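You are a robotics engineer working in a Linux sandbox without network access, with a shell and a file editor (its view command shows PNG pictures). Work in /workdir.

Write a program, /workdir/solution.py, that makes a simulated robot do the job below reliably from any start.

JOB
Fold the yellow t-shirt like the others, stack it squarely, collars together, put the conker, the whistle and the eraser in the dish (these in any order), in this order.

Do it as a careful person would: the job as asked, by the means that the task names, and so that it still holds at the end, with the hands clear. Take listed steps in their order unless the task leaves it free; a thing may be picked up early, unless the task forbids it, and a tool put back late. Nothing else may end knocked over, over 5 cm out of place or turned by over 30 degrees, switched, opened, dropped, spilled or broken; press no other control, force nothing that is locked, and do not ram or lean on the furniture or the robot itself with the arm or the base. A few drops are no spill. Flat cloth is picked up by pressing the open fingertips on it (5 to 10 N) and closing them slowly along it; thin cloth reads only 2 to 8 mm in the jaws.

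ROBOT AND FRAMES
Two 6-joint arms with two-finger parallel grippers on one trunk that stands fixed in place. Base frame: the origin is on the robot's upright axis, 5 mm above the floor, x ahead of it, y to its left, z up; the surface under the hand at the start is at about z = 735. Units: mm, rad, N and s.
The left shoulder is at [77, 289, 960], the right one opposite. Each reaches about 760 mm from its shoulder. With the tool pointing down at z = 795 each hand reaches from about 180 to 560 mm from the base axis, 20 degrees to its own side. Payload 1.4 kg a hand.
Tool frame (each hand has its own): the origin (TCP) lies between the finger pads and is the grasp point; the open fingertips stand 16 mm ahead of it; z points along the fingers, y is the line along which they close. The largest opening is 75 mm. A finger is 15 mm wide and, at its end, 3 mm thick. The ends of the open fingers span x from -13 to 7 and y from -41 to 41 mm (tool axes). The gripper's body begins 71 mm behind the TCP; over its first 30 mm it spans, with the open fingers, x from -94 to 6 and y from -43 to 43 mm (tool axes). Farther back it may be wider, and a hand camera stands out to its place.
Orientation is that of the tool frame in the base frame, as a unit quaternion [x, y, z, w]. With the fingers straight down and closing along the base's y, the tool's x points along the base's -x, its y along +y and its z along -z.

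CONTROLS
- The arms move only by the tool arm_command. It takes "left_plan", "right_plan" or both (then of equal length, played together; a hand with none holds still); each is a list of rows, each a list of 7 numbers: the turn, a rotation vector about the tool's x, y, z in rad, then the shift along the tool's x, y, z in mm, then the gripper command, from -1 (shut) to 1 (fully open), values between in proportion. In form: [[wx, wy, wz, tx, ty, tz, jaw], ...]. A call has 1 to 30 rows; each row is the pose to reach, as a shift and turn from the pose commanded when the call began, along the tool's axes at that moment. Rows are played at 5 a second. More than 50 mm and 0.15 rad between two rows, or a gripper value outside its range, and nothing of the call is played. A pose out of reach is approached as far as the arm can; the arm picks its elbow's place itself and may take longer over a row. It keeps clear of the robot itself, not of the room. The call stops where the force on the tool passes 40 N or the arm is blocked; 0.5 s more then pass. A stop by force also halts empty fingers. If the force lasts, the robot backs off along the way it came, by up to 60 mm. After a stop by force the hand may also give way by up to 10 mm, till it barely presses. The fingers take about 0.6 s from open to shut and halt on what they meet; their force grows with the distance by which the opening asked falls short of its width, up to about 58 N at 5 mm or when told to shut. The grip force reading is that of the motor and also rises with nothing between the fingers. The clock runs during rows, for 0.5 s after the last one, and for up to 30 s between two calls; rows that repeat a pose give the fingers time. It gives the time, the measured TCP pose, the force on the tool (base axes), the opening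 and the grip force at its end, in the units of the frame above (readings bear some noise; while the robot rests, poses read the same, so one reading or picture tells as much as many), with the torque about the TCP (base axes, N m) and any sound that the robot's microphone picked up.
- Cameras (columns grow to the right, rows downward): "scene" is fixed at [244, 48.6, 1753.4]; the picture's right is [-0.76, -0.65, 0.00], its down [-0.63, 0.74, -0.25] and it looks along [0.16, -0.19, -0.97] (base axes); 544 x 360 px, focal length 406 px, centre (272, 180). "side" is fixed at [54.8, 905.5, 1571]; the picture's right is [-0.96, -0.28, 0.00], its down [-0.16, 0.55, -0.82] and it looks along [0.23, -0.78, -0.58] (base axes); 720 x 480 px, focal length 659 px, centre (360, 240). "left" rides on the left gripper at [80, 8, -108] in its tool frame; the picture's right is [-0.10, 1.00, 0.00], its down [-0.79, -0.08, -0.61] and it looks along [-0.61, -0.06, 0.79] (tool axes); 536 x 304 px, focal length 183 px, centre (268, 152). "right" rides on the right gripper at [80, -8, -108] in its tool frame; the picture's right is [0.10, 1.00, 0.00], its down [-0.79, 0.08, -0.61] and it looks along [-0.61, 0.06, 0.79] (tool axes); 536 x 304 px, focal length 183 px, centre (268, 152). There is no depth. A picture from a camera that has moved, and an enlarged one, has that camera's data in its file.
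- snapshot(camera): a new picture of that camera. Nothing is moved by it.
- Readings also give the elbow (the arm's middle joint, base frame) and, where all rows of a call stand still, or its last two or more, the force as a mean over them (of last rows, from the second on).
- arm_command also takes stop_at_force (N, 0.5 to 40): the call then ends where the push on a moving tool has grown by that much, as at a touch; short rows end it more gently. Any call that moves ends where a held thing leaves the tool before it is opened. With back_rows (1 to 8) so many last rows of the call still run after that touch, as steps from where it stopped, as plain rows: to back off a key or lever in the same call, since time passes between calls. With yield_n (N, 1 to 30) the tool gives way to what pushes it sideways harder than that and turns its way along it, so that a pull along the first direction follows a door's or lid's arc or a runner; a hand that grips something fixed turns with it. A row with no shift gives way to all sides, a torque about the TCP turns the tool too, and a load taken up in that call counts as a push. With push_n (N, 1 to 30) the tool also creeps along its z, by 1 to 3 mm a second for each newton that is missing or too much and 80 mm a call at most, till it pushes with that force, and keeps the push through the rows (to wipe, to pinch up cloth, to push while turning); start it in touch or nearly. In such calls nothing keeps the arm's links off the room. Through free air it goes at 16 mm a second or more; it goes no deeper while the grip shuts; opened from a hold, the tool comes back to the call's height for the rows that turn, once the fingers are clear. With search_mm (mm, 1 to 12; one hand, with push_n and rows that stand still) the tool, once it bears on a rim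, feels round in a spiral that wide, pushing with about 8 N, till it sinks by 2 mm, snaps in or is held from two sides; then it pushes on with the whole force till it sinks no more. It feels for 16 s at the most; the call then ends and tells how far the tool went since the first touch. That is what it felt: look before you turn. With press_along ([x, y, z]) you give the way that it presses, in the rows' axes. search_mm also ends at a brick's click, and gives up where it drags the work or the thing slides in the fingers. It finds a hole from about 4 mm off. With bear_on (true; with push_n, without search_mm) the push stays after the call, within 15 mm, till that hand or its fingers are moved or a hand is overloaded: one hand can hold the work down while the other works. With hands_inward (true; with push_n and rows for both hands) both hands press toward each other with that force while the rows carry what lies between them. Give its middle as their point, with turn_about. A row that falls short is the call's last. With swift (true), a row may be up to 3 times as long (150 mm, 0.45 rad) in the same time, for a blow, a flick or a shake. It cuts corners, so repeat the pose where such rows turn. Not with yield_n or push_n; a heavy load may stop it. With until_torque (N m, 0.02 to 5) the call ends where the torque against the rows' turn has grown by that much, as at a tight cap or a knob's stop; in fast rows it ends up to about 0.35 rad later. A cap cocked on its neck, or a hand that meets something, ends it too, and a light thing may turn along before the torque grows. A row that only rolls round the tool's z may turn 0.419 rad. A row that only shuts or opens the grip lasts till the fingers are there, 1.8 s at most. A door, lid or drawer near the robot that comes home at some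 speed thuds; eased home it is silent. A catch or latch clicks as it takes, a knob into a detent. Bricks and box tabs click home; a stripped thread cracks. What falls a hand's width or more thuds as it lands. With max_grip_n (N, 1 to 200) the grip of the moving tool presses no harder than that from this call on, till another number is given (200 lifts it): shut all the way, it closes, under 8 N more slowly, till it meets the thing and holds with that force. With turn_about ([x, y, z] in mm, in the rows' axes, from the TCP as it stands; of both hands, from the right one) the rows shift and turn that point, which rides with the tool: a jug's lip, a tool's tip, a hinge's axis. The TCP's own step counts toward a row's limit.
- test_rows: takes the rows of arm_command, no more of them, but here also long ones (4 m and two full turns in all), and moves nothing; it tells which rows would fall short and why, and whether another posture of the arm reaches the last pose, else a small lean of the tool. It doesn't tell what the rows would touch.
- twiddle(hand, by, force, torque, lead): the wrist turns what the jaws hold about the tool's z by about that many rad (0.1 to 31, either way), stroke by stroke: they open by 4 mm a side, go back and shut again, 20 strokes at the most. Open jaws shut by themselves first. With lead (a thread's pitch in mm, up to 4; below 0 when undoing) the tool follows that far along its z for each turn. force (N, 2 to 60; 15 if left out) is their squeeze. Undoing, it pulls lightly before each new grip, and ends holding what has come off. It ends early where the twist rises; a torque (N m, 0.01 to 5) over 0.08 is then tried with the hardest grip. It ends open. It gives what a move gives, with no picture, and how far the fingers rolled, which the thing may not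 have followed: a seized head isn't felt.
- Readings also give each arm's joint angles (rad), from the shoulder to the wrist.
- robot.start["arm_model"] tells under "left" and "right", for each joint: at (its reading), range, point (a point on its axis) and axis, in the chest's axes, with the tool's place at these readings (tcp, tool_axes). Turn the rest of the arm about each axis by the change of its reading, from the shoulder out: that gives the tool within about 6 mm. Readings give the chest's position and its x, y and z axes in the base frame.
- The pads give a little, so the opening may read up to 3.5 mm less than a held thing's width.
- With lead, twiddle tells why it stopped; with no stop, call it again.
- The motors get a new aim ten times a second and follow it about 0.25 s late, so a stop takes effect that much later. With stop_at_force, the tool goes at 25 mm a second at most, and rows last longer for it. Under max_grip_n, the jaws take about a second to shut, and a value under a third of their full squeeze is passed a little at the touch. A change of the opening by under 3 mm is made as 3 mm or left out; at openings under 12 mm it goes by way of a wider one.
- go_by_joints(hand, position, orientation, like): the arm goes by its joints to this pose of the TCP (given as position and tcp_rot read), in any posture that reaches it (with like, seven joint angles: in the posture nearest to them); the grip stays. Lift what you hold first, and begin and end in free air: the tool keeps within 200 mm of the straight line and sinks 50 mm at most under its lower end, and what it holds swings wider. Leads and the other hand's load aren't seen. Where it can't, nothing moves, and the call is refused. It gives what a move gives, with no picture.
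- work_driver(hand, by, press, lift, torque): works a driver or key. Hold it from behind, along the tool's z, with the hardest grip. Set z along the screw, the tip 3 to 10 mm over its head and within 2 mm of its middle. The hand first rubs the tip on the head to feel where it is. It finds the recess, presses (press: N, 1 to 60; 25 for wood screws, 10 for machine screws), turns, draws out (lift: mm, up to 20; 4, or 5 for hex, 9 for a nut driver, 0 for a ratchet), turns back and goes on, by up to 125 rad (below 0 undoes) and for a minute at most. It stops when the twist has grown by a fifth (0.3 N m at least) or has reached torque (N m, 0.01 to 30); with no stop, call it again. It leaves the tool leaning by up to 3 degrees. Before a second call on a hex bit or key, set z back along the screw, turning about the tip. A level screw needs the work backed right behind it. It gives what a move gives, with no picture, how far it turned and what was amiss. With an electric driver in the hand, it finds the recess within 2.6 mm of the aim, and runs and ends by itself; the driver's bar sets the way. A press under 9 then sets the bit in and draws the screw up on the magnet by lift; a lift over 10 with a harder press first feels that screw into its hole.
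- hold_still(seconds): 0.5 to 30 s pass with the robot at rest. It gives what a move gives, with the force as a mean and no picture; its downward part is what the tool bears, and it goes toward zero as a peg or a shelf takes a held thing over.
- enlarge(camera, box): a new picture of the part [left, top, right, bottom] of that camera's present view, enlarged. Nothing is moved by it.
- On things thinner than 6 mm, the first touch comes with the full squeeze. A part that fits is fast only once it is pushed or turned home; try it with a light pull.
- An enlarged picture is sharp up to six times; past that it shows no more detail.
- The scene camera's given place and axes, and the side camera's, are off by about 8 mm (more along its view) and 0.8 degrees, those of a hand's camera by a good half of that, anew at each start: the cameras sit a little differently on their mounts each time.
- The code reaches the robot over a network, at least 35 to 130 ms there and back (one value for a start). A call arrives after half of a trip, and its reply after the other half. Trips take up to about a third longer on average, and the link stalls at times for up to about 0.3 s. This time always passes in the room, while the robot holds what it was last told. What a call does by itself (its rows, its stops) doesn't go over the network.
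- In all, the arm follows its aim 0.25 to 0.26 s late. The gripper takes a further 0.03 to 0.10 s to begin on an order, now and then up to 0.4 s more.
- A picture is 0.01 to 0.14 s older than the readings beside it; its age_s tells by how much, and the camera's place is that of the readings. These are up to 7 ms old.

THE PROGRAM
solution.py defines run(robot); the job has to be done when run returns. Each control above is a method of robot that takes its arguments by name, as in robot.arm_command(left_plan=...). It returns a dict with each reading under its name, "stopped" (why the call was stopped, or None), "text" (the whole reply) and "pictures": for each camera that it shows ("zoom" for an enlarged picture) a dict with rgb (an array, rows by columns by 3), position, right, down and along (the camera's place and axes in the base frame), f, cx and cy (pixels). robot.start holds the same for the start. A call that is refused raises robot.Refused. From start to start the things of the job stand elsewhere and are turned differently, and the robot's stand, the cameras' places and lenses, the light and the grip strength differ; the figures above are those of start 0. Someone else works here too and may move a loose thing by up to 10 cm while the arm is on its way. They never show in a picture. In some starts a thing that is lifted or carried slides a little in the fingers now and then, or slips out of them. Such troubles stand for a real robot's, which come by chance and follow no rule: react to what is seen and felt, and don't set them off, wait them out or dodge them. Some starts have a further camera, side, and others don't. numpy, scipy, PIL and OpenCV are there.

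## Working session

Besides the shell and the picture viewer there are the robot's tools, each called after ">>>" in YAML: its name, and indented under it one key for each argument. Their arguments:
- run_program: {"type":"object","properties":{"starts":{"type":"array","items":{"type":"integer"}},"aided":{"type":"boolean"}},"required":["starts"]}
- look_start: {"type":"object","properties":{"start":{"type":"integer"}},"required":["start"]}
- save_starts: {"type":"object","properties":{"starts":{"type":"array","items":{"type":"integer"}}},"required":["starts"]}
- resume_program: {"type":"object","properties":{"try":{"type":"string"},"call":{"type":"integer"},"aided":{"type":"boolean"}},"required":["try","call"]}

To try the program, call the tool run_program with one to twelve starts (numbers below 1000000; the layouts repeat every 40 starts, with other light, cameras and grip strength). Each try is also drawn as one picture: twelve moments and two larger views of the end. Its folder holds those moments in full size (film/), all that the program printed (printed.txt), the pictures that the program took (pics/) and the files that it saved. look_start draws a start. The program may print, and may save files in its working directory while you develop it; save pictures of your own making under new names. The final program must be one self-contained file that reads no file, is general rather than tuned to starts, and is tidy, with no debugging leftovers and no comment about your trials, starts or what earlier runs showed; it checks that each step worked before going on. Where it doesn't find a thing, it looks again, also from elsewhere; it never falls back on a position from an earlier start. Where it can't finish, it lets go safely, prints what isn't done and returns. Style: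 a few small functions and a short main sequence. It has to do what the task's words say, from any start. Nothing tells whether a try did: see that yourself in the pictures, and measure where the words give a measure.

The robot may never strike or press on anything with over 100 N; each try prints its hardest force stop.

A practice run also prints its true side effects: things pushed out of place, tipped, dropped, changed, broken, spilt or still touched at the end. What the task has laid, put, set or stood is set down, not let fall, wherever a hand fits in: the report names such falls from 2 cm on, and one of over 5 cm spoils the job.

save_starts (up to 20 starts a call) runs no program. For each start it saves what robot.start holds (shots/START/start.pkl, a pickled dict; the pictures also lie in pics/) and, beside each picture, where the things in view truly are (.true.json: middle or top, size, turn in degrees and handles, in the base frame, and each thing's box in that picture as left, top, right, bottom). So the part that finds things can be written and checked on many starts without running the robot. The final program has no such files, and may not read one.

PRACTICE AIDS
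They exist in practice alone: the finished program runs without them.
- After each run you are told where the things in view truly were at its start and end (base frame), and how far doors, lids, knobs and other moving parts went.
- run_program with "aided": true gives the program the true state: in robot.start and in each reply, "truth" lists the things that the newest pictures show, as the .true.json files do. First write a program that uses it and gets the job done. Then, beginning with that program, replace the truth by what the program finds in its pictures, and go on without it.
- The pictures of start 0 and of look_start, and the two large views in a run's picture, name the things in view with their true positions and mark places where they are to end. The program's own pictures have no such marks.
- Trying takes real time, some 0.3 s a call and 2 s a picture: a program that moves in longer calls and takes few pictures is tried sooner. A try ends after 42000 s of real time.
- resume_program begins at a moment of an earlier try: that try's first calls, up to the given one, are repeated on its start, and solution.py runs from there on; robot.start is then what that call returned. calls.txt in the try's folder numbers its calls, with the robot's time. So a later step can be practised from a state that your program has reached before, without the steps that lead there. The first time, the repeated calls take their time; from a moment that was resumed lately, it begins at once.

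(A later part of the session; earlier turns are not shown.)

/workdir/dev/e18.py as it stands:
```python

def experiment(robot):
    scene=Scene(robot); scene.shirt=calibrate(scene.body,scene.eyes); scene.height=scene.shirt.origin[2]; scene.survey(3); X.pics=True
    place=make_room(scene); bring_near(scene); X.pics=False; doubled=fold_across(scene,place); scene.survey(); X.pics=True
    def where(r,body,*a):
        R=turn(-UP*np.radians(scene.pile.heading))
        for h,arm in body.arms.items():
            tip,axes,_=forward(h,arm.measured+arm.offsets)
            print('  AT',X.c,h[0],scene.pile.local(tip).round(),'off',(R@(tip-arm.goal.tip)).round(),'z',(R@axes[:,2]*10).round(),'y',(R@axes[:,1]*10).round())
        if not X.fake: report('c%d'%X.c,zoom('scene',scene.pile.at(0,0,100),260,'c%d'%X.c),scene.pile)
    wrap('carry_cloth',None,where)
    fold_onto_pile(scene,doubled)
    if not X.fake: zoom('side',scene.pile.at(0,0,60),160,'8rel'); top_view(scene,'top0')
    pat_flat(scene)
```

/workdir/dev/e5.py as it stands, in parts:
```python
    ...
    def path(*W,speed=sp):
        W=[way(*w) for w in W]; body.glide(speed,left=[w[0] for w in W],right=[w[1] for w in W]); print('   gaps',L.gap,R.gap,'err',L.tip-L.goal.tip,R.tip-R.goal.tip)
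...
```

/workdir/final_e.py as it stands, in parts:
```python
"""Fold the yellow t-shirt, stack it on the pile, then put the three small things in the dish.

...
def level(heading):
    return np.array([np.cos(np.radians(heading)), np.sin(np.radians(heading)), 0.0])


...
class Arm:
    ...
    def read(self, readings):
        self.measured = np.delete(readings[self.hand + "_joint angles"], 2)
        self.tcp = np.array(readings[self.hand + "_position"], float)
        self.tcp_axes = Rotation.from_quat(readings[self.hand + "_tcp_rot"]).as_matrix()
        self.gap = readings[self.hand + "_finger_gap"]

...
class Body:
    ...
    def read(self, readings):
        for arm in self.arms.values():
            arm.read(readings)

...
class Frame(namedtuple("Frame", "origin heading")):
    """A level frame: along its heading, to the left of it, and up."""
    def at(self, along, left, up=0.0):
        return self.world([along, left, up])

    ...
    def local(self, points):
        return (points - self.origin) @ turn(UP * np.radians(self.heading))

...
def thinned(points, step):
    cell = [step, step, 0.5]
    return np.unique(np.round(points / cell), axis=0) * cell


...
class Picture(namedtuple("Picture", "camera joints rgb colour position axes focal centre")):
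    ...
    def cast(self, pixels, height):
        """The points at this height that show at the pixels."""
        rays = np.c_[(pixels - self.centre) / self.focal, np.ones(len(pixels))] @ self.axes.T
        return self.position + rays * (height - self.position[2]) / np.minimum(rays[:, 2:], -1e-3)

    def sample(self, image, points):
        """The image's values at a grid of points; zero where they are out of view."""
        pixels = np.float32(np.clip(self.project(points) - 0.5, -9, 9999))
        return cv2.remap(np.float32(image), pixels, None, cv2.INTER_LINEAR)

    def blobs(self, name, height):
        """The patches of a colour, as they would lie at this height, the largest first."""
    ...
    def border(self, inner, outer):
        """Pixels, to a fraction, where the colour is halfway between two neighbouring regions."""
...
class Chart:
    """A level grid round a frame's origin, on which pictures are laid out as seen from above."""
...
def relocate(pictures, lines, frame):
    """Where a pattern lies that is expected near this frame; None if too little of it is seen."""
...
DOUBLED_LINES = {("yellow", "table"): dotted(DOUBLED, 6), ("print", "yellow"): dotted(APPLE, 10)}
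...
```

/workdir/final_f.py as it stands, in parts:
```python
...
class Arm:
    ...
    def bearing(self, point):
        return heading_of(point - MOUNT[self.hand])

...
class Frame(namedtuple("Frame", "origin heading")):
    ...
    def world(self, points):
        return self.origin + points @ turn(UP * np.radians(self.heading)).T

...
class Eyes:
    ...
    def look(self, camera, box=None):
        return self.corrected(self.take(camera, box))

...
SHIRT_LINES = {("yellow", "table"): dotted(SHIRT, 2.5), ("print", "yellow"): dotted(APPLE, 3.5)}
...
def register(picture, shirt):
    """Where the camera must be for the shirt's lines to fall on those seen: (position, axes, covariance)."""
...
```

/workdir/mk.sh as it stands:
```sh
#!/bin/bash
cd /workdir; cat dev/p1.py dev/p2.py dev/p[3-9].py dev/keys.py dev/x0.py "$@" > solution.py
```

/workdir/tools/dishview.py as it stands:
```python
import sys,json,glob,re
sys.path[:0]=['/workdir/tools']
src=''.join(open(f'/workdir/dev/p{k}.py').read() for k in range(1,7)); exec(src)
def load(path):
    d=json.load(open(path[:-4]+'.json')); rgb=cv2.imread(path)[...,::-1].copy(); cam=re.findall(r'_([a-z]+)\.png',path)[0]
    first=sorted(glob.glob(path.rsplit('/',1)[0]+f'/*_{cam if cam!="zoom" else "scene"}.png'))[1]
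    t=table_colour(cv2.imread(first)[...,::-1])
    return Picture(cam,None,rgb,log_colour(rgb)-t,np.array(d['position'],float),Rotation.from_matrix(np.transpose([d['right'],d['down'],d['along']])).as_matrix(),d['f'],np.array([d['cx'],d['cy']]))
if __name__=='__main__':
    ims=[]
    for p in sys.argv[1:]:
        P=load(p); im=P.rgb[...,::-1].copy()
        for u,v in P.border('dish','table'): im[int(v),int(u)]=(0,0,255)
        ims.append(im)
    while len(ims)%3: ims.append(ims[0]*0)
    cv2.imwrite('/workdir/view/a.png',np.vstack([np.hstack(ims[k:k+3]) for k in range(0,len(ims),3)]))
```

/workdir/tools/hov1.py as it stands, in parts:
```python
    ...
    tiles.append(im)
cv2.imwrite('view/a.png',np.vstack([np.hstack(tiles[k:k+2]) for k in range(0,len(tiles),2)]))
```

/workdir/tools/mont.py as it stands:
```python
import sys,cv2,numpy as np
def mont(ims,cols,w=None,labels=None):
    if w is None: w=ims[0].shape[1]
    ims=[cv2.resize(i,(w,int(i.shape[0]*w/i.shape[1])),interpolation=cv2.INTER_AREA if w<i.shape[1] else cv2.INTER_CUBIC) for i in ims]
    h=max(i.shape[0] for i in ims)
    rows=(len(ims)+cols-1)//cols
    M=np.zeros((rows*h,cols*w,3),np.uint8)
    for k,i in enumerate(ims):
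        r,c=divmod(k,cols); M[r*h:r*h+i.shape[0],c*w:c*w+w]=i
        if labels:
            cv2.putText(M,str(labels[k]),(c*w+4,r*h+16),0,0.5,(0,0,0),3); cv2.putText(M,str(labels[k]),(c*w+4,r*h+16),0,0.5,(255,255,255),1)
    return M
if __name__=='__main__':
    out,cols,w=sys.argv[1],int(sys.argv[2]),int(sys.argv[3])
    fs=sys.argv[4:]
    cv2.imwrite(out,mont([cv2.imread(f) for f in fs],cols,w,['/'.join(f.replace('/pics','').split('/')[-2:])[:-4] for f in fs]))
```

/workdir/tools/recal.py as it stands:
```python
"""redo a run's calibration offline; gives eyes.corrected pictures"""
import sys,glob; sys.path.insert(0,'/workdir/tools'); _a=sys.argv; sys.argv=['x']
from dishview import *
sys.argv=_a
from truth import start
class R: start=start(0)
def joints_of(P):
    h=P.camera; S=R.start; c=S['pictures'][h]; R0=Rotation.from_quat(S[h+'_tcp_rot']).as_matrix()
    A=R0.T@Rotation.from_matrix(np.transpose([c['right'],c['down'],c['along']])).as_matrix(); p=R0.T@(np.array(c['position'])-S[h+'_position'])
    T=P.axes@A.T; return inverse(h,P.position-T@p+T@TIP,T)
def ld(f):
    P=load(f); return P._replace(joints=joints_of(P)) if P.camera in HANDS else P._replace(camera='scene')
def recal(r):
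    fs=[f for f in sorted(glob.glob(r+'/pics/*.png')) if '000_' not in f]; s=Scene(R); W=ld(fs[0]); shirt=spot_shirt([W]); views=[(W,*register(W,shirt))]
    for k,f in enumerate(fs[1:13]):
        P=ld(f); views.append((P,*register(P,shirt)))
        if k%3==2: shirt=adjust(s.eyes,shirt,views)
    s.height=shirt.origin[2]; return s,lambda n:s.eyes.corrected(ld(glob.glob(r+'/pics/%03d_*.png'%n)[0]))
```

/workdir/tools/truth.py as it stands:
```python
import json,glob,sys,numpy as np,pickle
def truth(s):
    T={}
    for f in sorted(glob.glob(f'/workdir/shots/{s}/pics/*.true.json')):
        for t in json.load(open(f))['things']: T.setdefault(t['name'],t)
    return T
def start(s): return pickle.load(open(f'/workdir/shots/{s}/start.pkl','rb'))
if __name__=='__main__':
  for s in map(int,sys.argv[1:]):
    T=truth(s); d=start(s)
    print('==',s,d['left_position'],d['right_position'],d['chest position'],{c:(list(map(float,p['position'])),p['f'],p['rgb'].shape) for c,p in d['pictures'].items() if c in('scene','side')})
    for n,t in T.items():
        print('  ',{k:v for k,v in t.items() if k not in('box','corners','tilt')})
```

View /workdir/view/b.png

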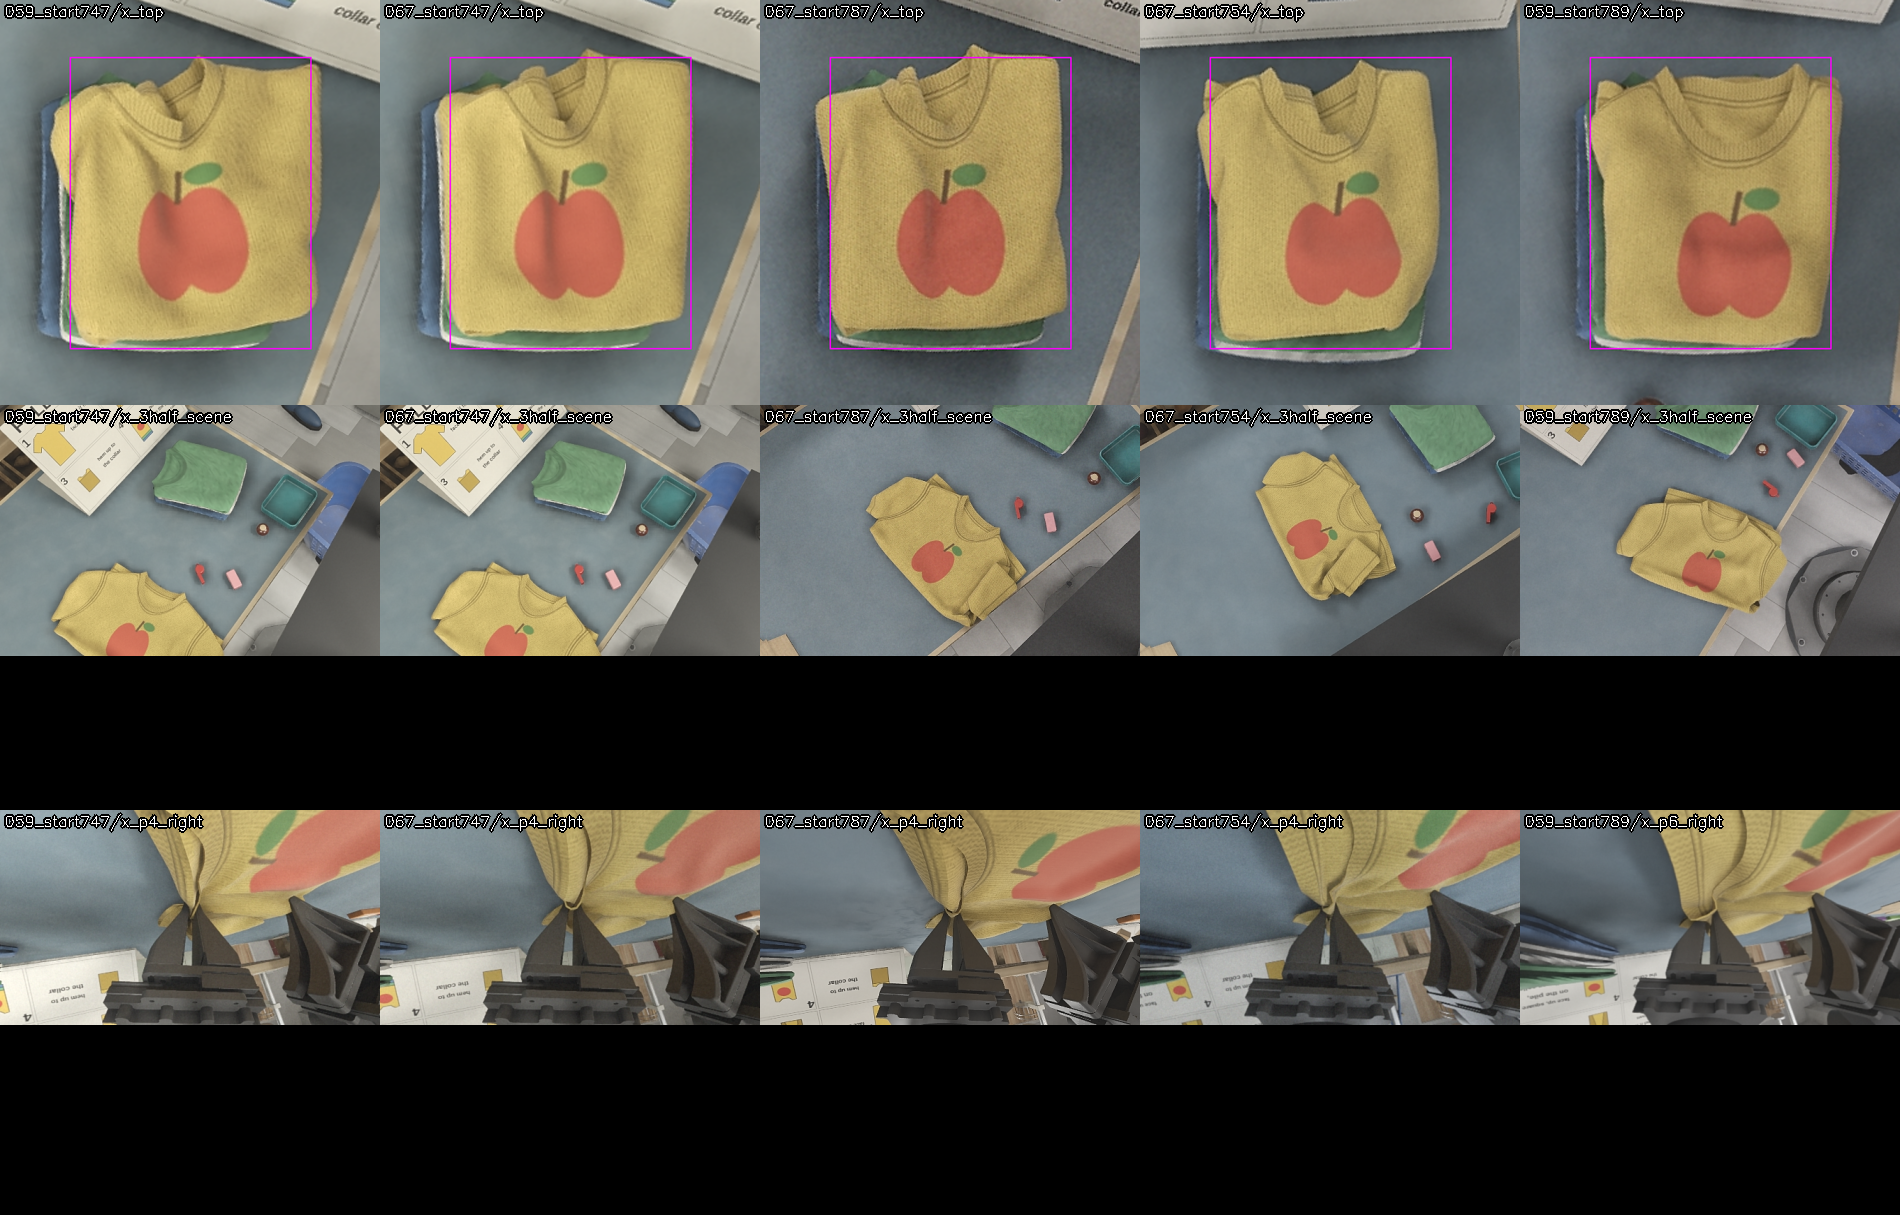

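```bash
cd /workdir && for f in $(grep -l "^CAL" runs/0[3-6]*/out.txt | xargs grep -l "SHIRT half"); do echo -n "${f:5:13} "; grep -E "^CAL|SHIRT half|SHIRT end|FINAL|^PLAN" $f | sed -E 's/ +/ /g; s/(CAL \[[^]]*\]).*/\1/; s/SHIRT (half|end).*neck (\[[^]]*\]).*/\1 \2/; s/FINAL.*(\[[^]]*\])$/\1/; s/PLAN.*\] (-[0-9]*).*/\1/' | tr '\n' ' '; echo; done | tail -60
```

```text
031_start107/ CAL [-8.4 0.5 4.4] -90 half [436. 16. -2.] [224. 200.] end [105. 27. 60.] [225. 200.] 
031_start108/ CAL [ 0.6 -0.5 0.5] -90 half [435. 5. 7.] [220. 186.] end [105. -7. 69.] [219. 185.] 
031_start20/o CAL [-6.4 1.5 -1.4] -90 half [438. -1. 8.] [218. 185.] end [ 93. -15. 75.] [218. 186.] 
031_start21/o CAL [3.4 2. 3.8] -90 half [436. -6. 2.] [220. 199.] end [99. -5. 65.] [221. 196.] 
031_start25/o CAL [-3.3 3.9 2.6] -90 half [441. 3. 2.] [221. 185.] end [105. -5. 66.] [222. 186.] 
031_start27/o CAL [-5.8 -3.4 2. ] -90 half [433. 17. -0.] [221. 202.] end [115. 36. 62.] [220. 206.] 
031_start28/o CAL [ 0.6 -0.2 1.1] -90 half [426. 9. 5.] [223. 200.] end [92. 6. 69.] [224. 200.] 
031_start60/o CAL [-5.3 2.2 -1.5] -90 half [443. 2. 8.] [226. 181.] end [100. -7. 70.] [224. 188.] 
031_start61/o CAL [3. 3. 0.6] -90 half [438. -3. 6.] [215. 189.] end [91. -4. 73.] [219. 191.] 
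031_start65/o CAL [-1.2 4. 0.9] -90 half [441. 4. 6.] [219. 193.] end [100. -8. 74.] [219. 194.] 
031_start67/o CAL [-7.3 -1.5 0.9] -90 half [440. 18. 1.] [227. 200.] end [108. 37. 63.] [228. 197.] 
031_start68/o CAL [-0.1 -0.4 0.1] -90 half [430. 3. 6.] [221. 197.] end [106. -1. 79.] [221. 198.] 
046_start126/ CAL [-12.2 1.6 5.5] -90 half [442. 10. 2.] end [113. -7. 71.] [230. 193.] 
046_start136/ CAL [ 3. 1.4 -0.1] -90 half [439. -3. 6.] end [96. -7. 65.] [220. 184.] 
046_start20/o CAL [-6.2 2. -1.7] -90 half [445. 1. 7.] end [103. -4. 69.] [218. 204.] 
046_start21/o CAL [3.3 2. 3.4] -90 half [436. -4. 4.] end [ 96. -13. 76.] [220. 191.] 
046_start25/o CAL [-2.9 4. 2. ] -90 half [443. 4. 5.] end [103. -10. 68.] [225. 191.] 
046_start27/o CAL [-6.3 -3.5 2.4] -90 half [435. 15. -0.] end [122. 26. 62.] [221. 204.] 
046_start28/o CAL [-0. -0.4 1.2] -90 half [435. 17. 6.] end [105. 12. 72.] [225. 216.] 
046_start30/o CAL [-6.2 4.2 -2.1] -90 half [439. 4. 9.] end [ 89. -11. 73.] [220. 189.] 
046_start32/o CAL [-8.4 4.2 2.7] -90 half [438. 4. 4.] end [ 95. -15. 76.] [220. 198.] 
046_start34/o CAL [-5.8 0.2 0.5] -90 half [432. 6. 4.] end [114. 14. 63.] [230. 198.] 
046_start37/o CAL [-8.1 6.4 -1.3] -90 half [440. 7. 8.] end [ 95. -17. 88.] [216. 195.] 
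046_start607/ CAL [-2.9 -0.5 -1.7] -80 half [435. 8. 9.] end [106. 4. 75.] [223. 196.] 
048_start706/ CAL [-4.5 6. -1.2] -90 half [442. 12. 8.] end [93. -2. 71.] [218. 198.] 
048_start709/ CAL [4.9 1.1 2.3] -80 half [439. -0. 9.] end [ 56. -15. 92.] [217. 193.] 
049_start28/o CAL [ 0.7 -0.4 -0.3] -90 half [437. 19. 11.] end [105. 15. 67.] [222. 205.] 
049_start29/o CAL [5.5 0.2 1.7] -80 half [436. -3. 16.] end [ 89. -15. 85.] [224. 205.] 
049_start704/ CAL [0.9 1.6 0.8] -90 half [435. -5. 7.] end [95. 3. 69.] [222. 195.] 
049_start709/ CAL [5.1 0.4 1.6] -80 half [428. 6. 5.] end [ 76. -16. 81.] [223. 200.] 
049_start748/ CAL [ 1.3 -1.3 0.2] -90 half [435. 7. 9.] end [101. 5. 73.] [221. 197.] 
049_start749/ CAL [3.7 0.1 3.2] -80 half [439. 2. 7.] end [ 90. -19. 74.] [215. 195.] 
059_start747/ CAL [-6.8 -1.1 1.8] -90 half [434. 16. 1.] [225. 211.] end [105. 36. 66.] [225. 211.] 
059_start749/ CAL [ 3.6 -0.3 3.3] -80 half [438. 1. 4.] [219. 199.] end [92. -5. 82.] [217. 199.] 
059_start787/ CAL [-6.8 -1.7 0.1] -90 half [438. 21. 2.] [227. 202.] end [114. 35. 64.] [227. 206.] 
059_start789/ CAL [4.1 0.5 3. ] -80 half [436. -0. 5.] [217. 197.] end [ 90. -14. 73.] [221. 198.] 
067_start747/ CAL [-7.5 -1. 2.3] -90 half [435. 13. 4.] [224. 198.] end [117. 26. 71.] [225. 198.] 
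067_start754/ CAL [-8.3 1.8 1.1] -90 half [434. 9. 6.] [217. 184.] end [88. 22. 71.] [220. 189.] 
067_start787/ CAL [-6.5 -2.2 0.9] -90 half [436. 15. 4.] [228. 197.] end [112. 31. 63.] [228. 196.] 
```

```bash
cd /workdir && md5sum solution.py final_e.py && cat > tools/neck.py <<'E'
import sys,pickle; sys.path.insert(0,'/workdir/tools')
from recal import *
np.set_printoptions(precision=0,suppress=True)
tiles=[]
def one(r):
    s,pic=recal(r); fs=[(int(f.split('/')[-1][:3]),f[:-4].split('_')[-1]) for f in sorted(glob.glob(r+'/pics/*.png'))]
    pairs=[a[0] for a,b in zip(fs,fs[1:]) if a[1]=='left' and b==(a[0]+1,'right') and a[0]>20]
    txt=open(r+'/out.txt').read(); cal=np.array(re.search(r'CAL \[([^]]*)',txt)[1].split(),float)
    t=[t for t in pickle.load(open(r+'/half.pkl','rb')) if t['name']=='yellow t-shirt'][0]; neck=np.array(t['neck'])+cal
    z=min(n for n,c in fs if c=='zoom' and n>pairs[0] and (n-1,'scene') in fs)
    P=pic(z); c=next(P.blobs('print',s.height)).core+45*level(-85); F=Frame(Frame(c,-85).at(-335,0),-85)
    for _ in range(2): F=relocate([P],DOUBLED_LINES,F) or F
    pts=thinned(np.vstack([P.cast(P.border(*col),s.height+d[0,2]) for col,d in DOUBLED_LINES.items()]),3); L=F.local(pts)
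    pickle.dump((pts,tuple(F),neck,np.uint8(P.sample(P.rgb,Chart(Frame(F.at(340,0,6),F.heading),140,270,1.0).points))),open('/tmp/n/'+r.split('/')[-1]+'.pkl','wb'))
import os; os.makedirs('/tmp/n',exist_ok=True)
for r in sys.argv[1:]:
    try: one(r)
    except Exception as e: print(r,'ERR',repr(e)[:80])
E
(python3 tools/neck.py runs/046_start* runs/067* & python3 tools/neck.py runs/048_start70[69] runs/049* runs/059*; wait); ls /tmp/n
```

```text
8dc673956d444bfb04566aa6165af4a4  solution.py
8dc673956d444bfb04566aa6165af4a4  final_e.py
046_start126.pkl
046_start136.pkl
046_start20.pkl
046_start21.pkl
046_start25.pkl
046_start27.pkl
046_start28.pkl
046_start30.pkl
046_start32.pkl
046_start34.pkl
046_start37.pkl
046_start607.pkl
048_start706.pkl
048_start709.pkl
049_start28.pkl
049_start29.pkl
049_start704.pkl
049_start709.pkl
049_start748.pkl
049_start749.pkl
059_start747.pkl
059_start749.pkl
059_start787.pkl
059_start789.pkl
067_start747.pkl
067_start754.pkl
067_start787.pkl
```

```bash
cd /workdir && cat > tools/neck2.py <<'E'
import sys,pickle; sys.path.insert(0,'/workdir/tools')
from recal import *
np.set_printoptions(precision=0,suppress=True)
tiles=[]
for f in sorted(glob.glob('/tmp/n/*.pkl')):
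    pts,F,neck,im=pickle.load(open(f,'rb')); F=Frame(*F); L=F.local(pts)
    ap=L[(abs(L[:,0]-289)<65)&(abs(L[:,1])<70)&(L[:,2]>8)]
    print(f[7:-4],'neck',F.local(neck)[:2],'apple',(np.percentile(ap,98,axis=0)+np.percentile(ap,2,axis=0))[:2]/2)
    im=im.transpose(1,0,2)[::-1,::-1,::-1].copy(); px=lambda l:(int(270-l[1]),int(140-(l[0]-340)))
    for d in DOUBLED_LINES.values():
        for l in d[::4]: cv2.circle(im,px(l),0,(255,0,255),-1)
    cv2.circle(im,px(F.local(neck)),3,(255,0,0),-1); cv2.line(im,px((457,77)),px((387,77)),(0,0,0),2); cv2.putText(im,f[7:-4],(3,20),0,.6,(255,255,255),2); tiles.append(im)
    
tiles=[tiles[k] for k in (0,1,2,3,4,5,6,7,8,9,10,12,14,16,18,20,22,24,25,26)]
cv2.imwrite('view/a.png',np.vstack([np.hstack([t[:,30:-30] for t in tiles[k:k+4]]) for k in range(0,len(tiles),4)]))
E
python3 tools/neck2.py
```

```text
046_start126 neck [441.  -1.] apple [296.   1.]
046_start136 neck [438.   0.] apple [295.   0.]
046_start20 neck [443.  -5.] apple [296.   1.]
046_start21 neck [434.  -1.] apple [291.   3.]
046_start25 neck [439.   1.] apple [296.   1.]
046_start27 neck [437.   7.] apple [297.   1.]
046_start28 neck [435.  18.] apple [284.   8.]
046_start30 neck [435.  -2.] apple [291.   1.]
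046_start32 neck [434.  -5.] apple [290.   2.]
046_start34 neck [432.   1.] apple [294.  -0.]
046_start37 neck [434.  -1.] apple [290.   1.]
046_start607 neck [435.   5.] apple [291.   1.]
048_start706 neck [436.   8.] apple [291.   1.]
048_start709 neck [439.   4.] apple [282.   3.]
049_start28 neck [437.  20.] apple [285.   4.]
049_start29 neck [437.   2.] apple [287.   1.]
049_start704 neck [433.  -4.] apple [294.   1.]
049_start709 neck [428.  10.] apple [282.   3.]
049_start748 neck [436.   8.] apple [287.   1.]
049_start749 neck [439.   6.] apple [289.   3.]
059_start747 neck [434.   5.] apple [295.   1.]
059_start749 neck [439.   5.] apple [290.   1.]
059_start787 neck [439.  13.] apple [299.   2.]
059_start789 neck [436.   3.] apple [286.   2.]
067_start747 neck [435.   4.] apple [296.   1.]
067_start754 neck [433.   1.] apple [291.   1.]
067_start787 neck [438.   8.] apple [296.   1.]
```

View /workdir/view/a.png

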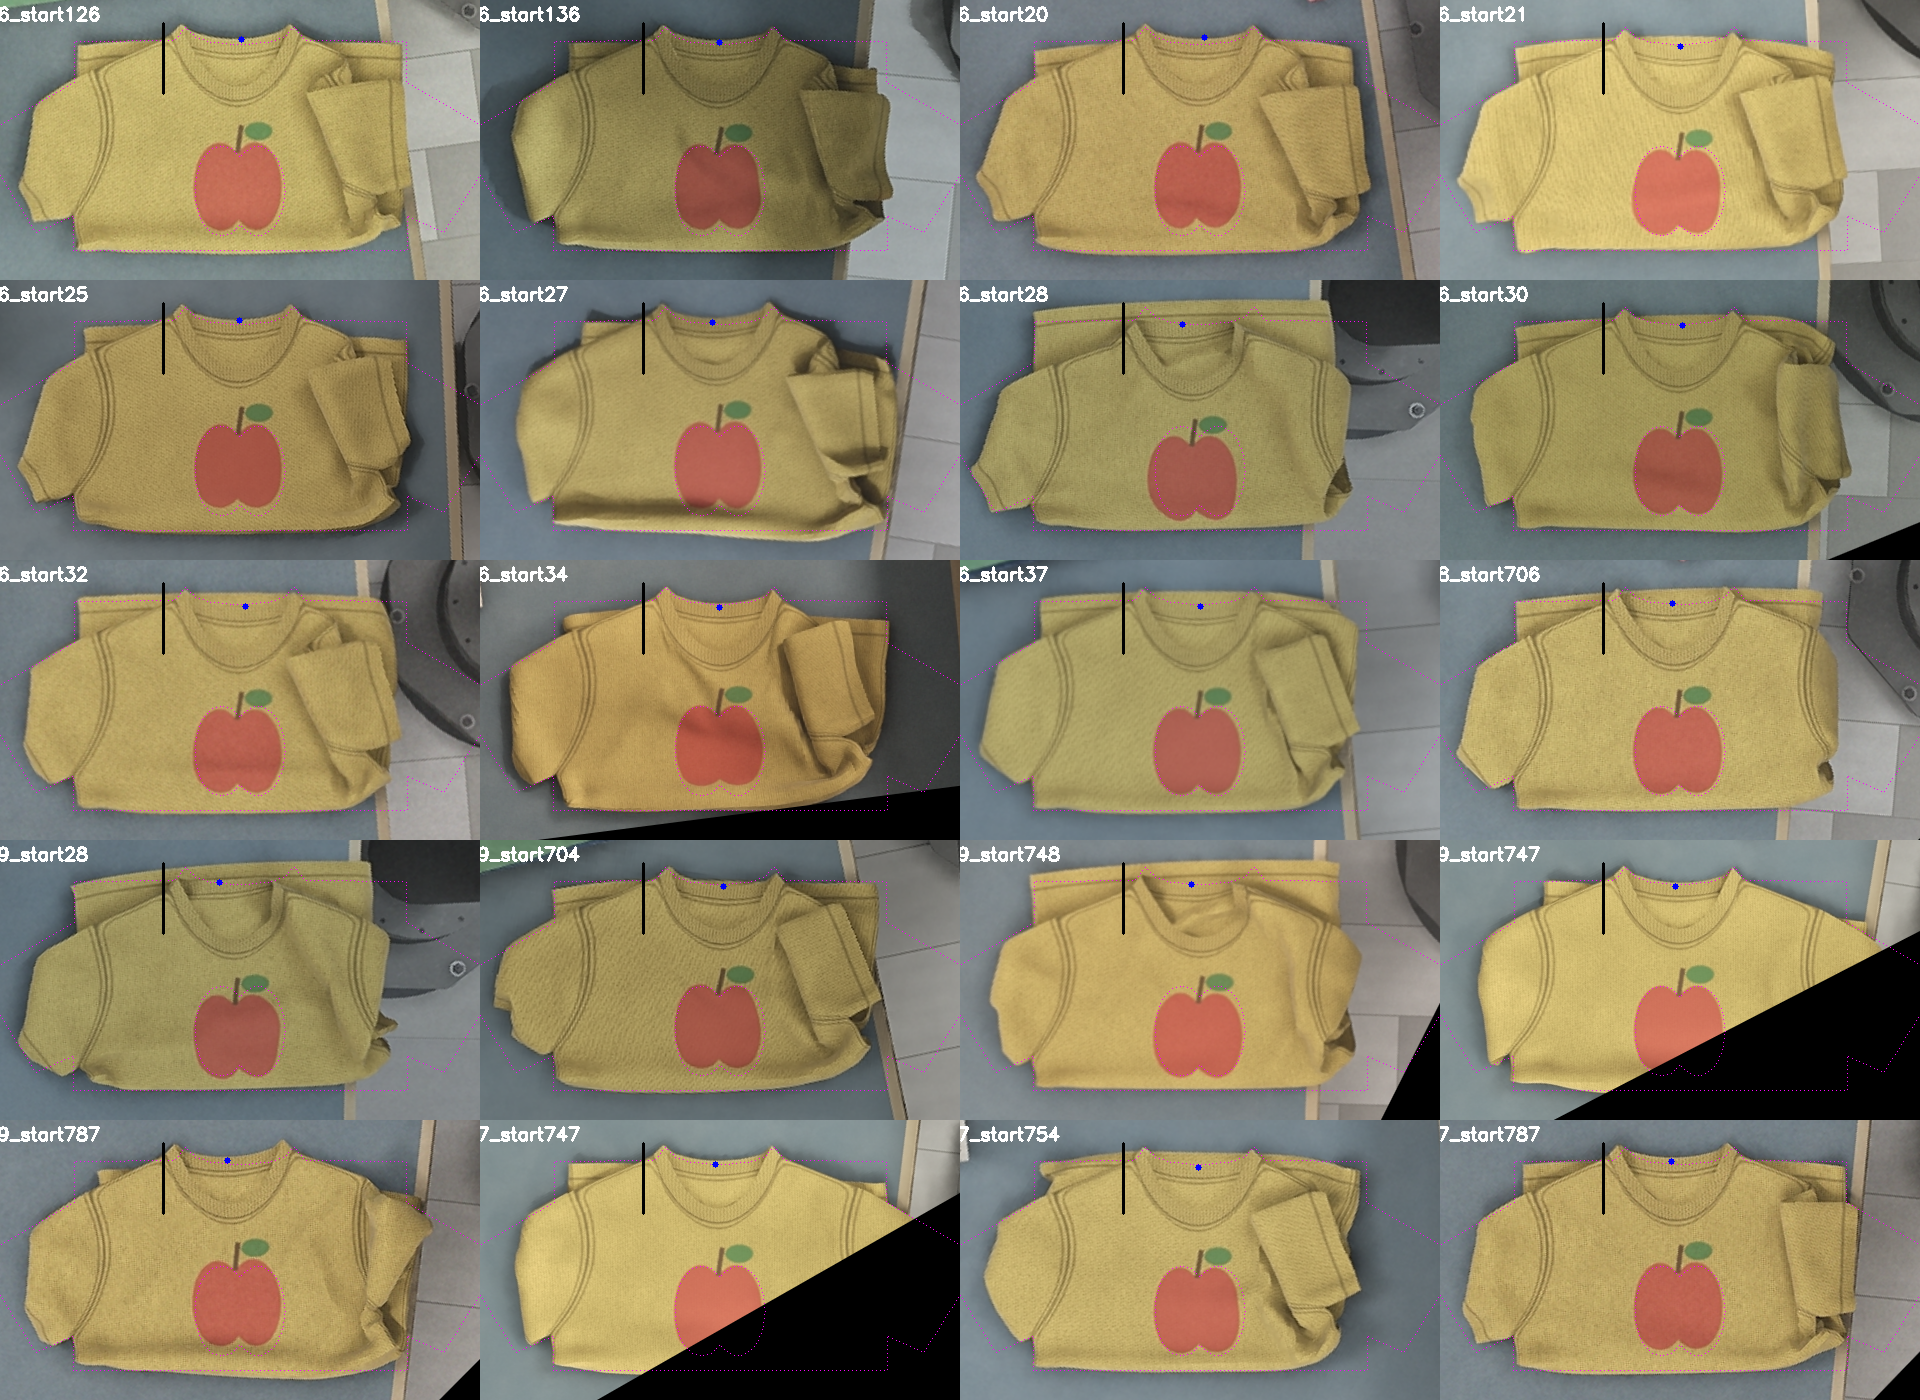

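```bash
cd /workdir && cat > dev/e19.py <<'E'

_hover=hover
def hover(scene,cloth,lines,grips):
    cloth,poses=_hover(scene,cloth,lines,grips)
    if lines is SHIRT_LINES:
        arm=scene.body.right; C=scene.eyes.look('right'); pos,ax,_=register(C,cloth)
        true=cloth.world(pos+ax@C.axes.T@(arm.tip-C.position)); d=arm.bearing(true)-arm.bearing(arm.tip); print('TRIM',(true-arm.tip).round(),round(d,2))
        arm.offsets=arm.offsets+np.radians([d,0,0,0,0,0])
    return cloth,poses
E
./mk.sh dev/e18.py dev/e19.py
```

```text
(no output)
```

>>> run_program:
  starts: [747,787,754,27]
  aided: true

```text
start 747: the program ran to its end; ended at 171 s after 98 calls; force stops 0; side effects: none; picture: runs/068_start747/film.png
truly, at the start (base frame, mm): yellow t-shirt middle [547.0, 187.0, 748.0], its own corners (two of the hem, then the upper outer ends) [[343.0, 387.0, 747.0], [293.0, 57.0, 748.0], [623.0, -79.0, 748.0], [698.0, 420.0, 748.0]], the middle of its top edge [748.0, 157.0, 747.0], 100% lying open; conker middle [326.0, -188.0, 757.0], turned -96.0 degrees; finds dish top [306.0, -293.0, 749.0], turned -94.0 degrees; whistle middle [393.0, -11.0, 754.0], turned -30.0 degrees; eraser middle [320.0, -40.0, 753.0], turned -31.0 degrees; dish middle [306.0, -293.0, 759.0], turned -94.0 degrees; folded green t-shirt middle [537.0, -216.0, 797.0], turned -75.0 degrees; folded white t-shirt middle [543.0, -223.0, 776.0], turned -74.0 degrees; folded blue t-shirt middle [547.0, -214.0, 755.0], turned -77.0 degrees
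truly, at the end (base frame, mm): yellow t-shirt middle [530.0, -224.0, 821.0], its own corners (two of the hem, then the upper outer ends) [[615.0, -188.0, 809.0], [639.0, -225.0, 809.0], [600.0, -183.0, 809.0], [541.0, -258.0, 817.0]], the middle of its top edge [613.0, -178.0, 828.0], 26% lying open; conker middle [326.0, -188.0, 757.0], turned -96.0 degrees; finds dish top [306.0, -293.0, 749.0], turned -94.0 degrees; whistle middle [393.0, -11.0, 754.0], turned -30.0 degrees; eraser middle [320.0, -40.0, 753.0], turned -31.0 degrees; dish middle [306.0, -293.0, 759.0], turned -94.0 degrees

start 787: the program ran to its end; ended at 170 s after 98 calls; force stops 0; side effects: none; picture: runs/068_start787/film.png
truly, at the start (base frame, mm): yellow t-shirt middle [547.0, 187.0, 749.0], its own corners (two of the hem, then the upper outer ends) [[343.0, 387.0, 749.0], [293.0, 57.0, 749.0], [623.0, -79.0, 750.0], [698.0, 420.0, 750.0]], the middle of its top edge [748.0, 157.0, 749.0], 100% lying open; conker middle [326.0, -188.0, 759.0], turned -96.0 degrees; finds dish top [306.0, -293.0, 751.0], turned -94.0 degrees; whistle middle [393.0, -11.0, 756.0], turned -30.0 degrees; eraser middle [320.0, -40.0, 755.0], turned -31.0 degrees; dish middle [306.0, -293.0, 761.0], turned -94.0 degrees; folded green t-shirt middle [537.0, -216.0, 799.0], turned -75.0 degrees; folded white t-shirt middle [543.0, -223.0, 778.0], turned -74.0 degrees; folded blue t-shirt middle [547.0, -214.0, 757.0], turned -77.0 degrees
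truly, at the end (base frame, mm): yellow t-shirt middle [515.0, -225.0, 823.0], its own corners (two of the hem, then the upper outer ends) [[606.0, -182.0, 811.0], [555.0, -189.0, 814.0], [551.0, -163.0, 810.0], [536.0, -263.0, 825.0]], the middle of its top edge [611.0, -181.0, 811.0], 27% lying open; conker middle [326.0, -188.0, 759.0], turned -96.0 degrees; finds dish top [306.0, -293.0, 751.0], turned -94.0 degrees; whistle middle [393.0, -11.0, 756.0], turned -30.0 degrees; eraser middle [320.0, -40.0, 755.0], turned -31.0 degrees; dish middle [306.0, -293.0, 761.0], turned -94.0 degrees

start 754: the program ran to its end; ended at 168 s after 98 calls; force stops 0; side effects: none; picture: runs/068_start754/film.png
truly, at the start (base frame, mm): yellow t-shirt middle [442.0, 229.0, 748.0], its own corners (two of the hem, then the upper outer ends) [[213.0, 399.0, 747.0], [208.0, 66.0, 748.0], [553.0, -25.0, 748.0], [560.0, 480.0, 748.0]], the middle of its top edge [645.0, 226.0, 747.0], 100% lying open; conker middle [339.0, 4.0, 757.0], turned -143.0 degrees; finds dish top [290.0, -273.0, 749.0], turned -98.0 degrees; whistle middle [252.0, -143.0, 754.0], turned -37.0 degrees; eraser middle [251.0, 18.0, 753.0], turned -5.0 degrees; dish middle [290.0, -273.0, 759.0], turned -98.0 degrees; folded green t-shirt middle [503.0, -164.0, 797.0], turned -91.0 degrees; folded white t-shirt middle [507.0, -174.0, 776.0], turned -90.0 degrees; folded blue t-shirt middle [512.0, -170.0, 755.0], turned -92.0 degrees
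truly, at the end (base frame, mm): yellow t-shirt middle [490.0, -171.0, 820.0], its own corners (two of the hem, then the upper outer ends) [[595.0, -120.0, 809.0], [596.0, -190.0, 809.0], [541.0, -123.0, 809.0], [502.0, -211.0, 817.0]], the middle of its top edge [595.0, -161.0, 812.0], 27% lying open; conker middle [339.0, 4.0, 757.0], turned -143.0 degrees; finds dish top [290.0, -273.0, 749.0], turned -98.0 degrees; whistle middle [252.0, -143.0, 754.0], turned -37.0 degrees; eraser middle [251.0, 18.0, 753.0], turned -5.0 degrees

start 27: the program ran to its end; ended at 167 s after 98 calls; force stops 0; side effects: none; picture: runs/068_start27/film.png
truly, at the start (base frame, mm): yellow t-shirt middle [547.0, 187.0, 733.0], its own corners (two of the hem, then the upper outer ends) [[343.0, 387.0, 732.0], [293.0, 57.0, 733.0], [623.0, -79.0, 733.0], [698.0, 420.0, 733.0]], the middle of its top edge [748.0, 157.0, 732.0], 100% lying open; conker middle [326.0, -188.0, 742.0], turned -96.0 degrees; finds dish top [306.0, -293.0, 734.0], turned -94.0 degrees; whistle middle [393.0, -11.0, 739.0], turned -30.0 degrees; eraser middle [320.0, -40.0, 738.0], turned -31.0 degrees; dish middle [306.0, -293.0, 744.0], turned -94.0 degrees; folded green t-shirt middle [537.0, -216.0, 782.0], turned -75.0 degrees; folded white t-shirt middle [543.0, -223.0, 761.0], turned -74.0 degrees; folded blue t-shirt middle [547.0, -214.0, 740.0], turned -77.0 degrees
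truly, at the end (base frame, mm): yellow t-shirt middle [520.0, -227.0, 808.0], its own corners (two of the hem, then the upper outer ends) [[602.0, -170.0, 794.0], [584.0, -205.0, 798.0], [559.0, -166.0, 794.0], [545.0, -250.0, 808.0]], the middle of its top edge [591.0, -181.0, 797.0], 25% lying open; conker middle [326.0, -188.0, 742.0], turned -96.0 degrees; finds dish top [306.0, -293.0, 734.0], turned -94.0 degrees; whistle middle [393.0, -11.0, 739.0], turned -30.0 degrees; eraser middle [320.0, -40.0, 738.0], turned -31.0 degrees; dish middle [306.0, -293.0, 744.0], turned -94.0 degrees
```

```bash
cd /workdir && cp final_e.py solution.py; D=$(ls -d runs/* | tail -4); for d in $D; do echo $d; grep -E "SHIRT (half|end)|PINCH|FINAL|TRIM" $d/out.txt | sed -E 's/ +/ /g; s/, /,/g'; done; python3 tools/mont.py view/b.png 4 380 $(for d in $D; do ls $d/x_top.png; done) $(for d in $D; do ls $d/x_p*_right.png; done)
```

```text
runs/068_start27
TRIM [-13. 3. -1.] 1.05
PINCH left 3.6 85 14
PINCH right 3.4 85 22
SHIRT half corners [[431,158,0],[423,-165,5],[400,-127,9],[312,178,-1]] neck [432. 15. 5.] top 31 open 0.49 size None
PINCH left 5.0 0 32
PINCH right 4.2 89 30
FINAL [-124. -91.] [95. 92.] [219. 183.]
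SHIRT end corners [[95,36,62],[68,7,66],[54,51,62],[18,-26,76]] neck [81. 28. 65.] top 100 open 0.25 size None
FINAL [-128. -93.] [96. 94.] [223. 187.]
runs/068_start747
TRIM [-15. 4. 0.] 1.23
PINCH left 3.6 85 14
PINCH right 3.6 85 22
SHIRT half corners [[431,167,0],[435,-157,6],[408,-130,15],[317,178,-1]] neck [437. 22. 6.] top 31 open 0.49 size None
PINCH left 6.1 0 32
PINCH right 4.4 89 30
FINAL [-113. -97.] [107. 97.] [219. 194.]
SHIRT end corners [[100,12,62],[114,-30,62],[87,21,62],[11,-37,70]] neck [101. 22. 81.] top 108 open 0.26 size None
FINAL [-113. -101.] [107. 97.] [221. 198.]
runs/068_start754
TRIM [-8. 5. -2.] 1.06
PINCH left 3.7 85 14
PINCH right 3.3 85 14
SHIRT half corners [[435,161,0],[432,-154,0],[403,-119,17],[320,180,-1]] neck [438. 16. 5.] top 30 open 0.5 size None
PINCH left 6.7 0 32
PINCH right 4.4 89 30
FINAL [-116. -96.] [113. 95.] [229. 191.]
SHIRT end corners [[103,48,62],[104,-22,62],[49,45,62],[10,-43,70]] neck [103. 7. 65.] top 94 open 0.27 size None
FINAL [-117. -99.] [111. 95.] [228. 194.]
runs/068_start787
TRIM [-14. 3. -0.] 1.1
PINCH left 3.6 85 14
PINCH right 3.8 85 24
SHIRT half corners [[425,160,2],[413,-164,8],[401,-147,17],[313,181,0]] neck [434. 16. 5.] top 33 open 0.49 size None
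PINCH left 5.2 0 32
PINCH right 4.3 89 30
FINAL [-139. -99.] [105. 91.] [245. 191.]
SHIRT end corners [[92,21,63],[41,27,66],[44,53,62],[4,-40,77]] neck [97. 21. 63.] top 101 open 0.27 size None
FINAL [-141. -98.] [104. 92.] [245. 190.]
```

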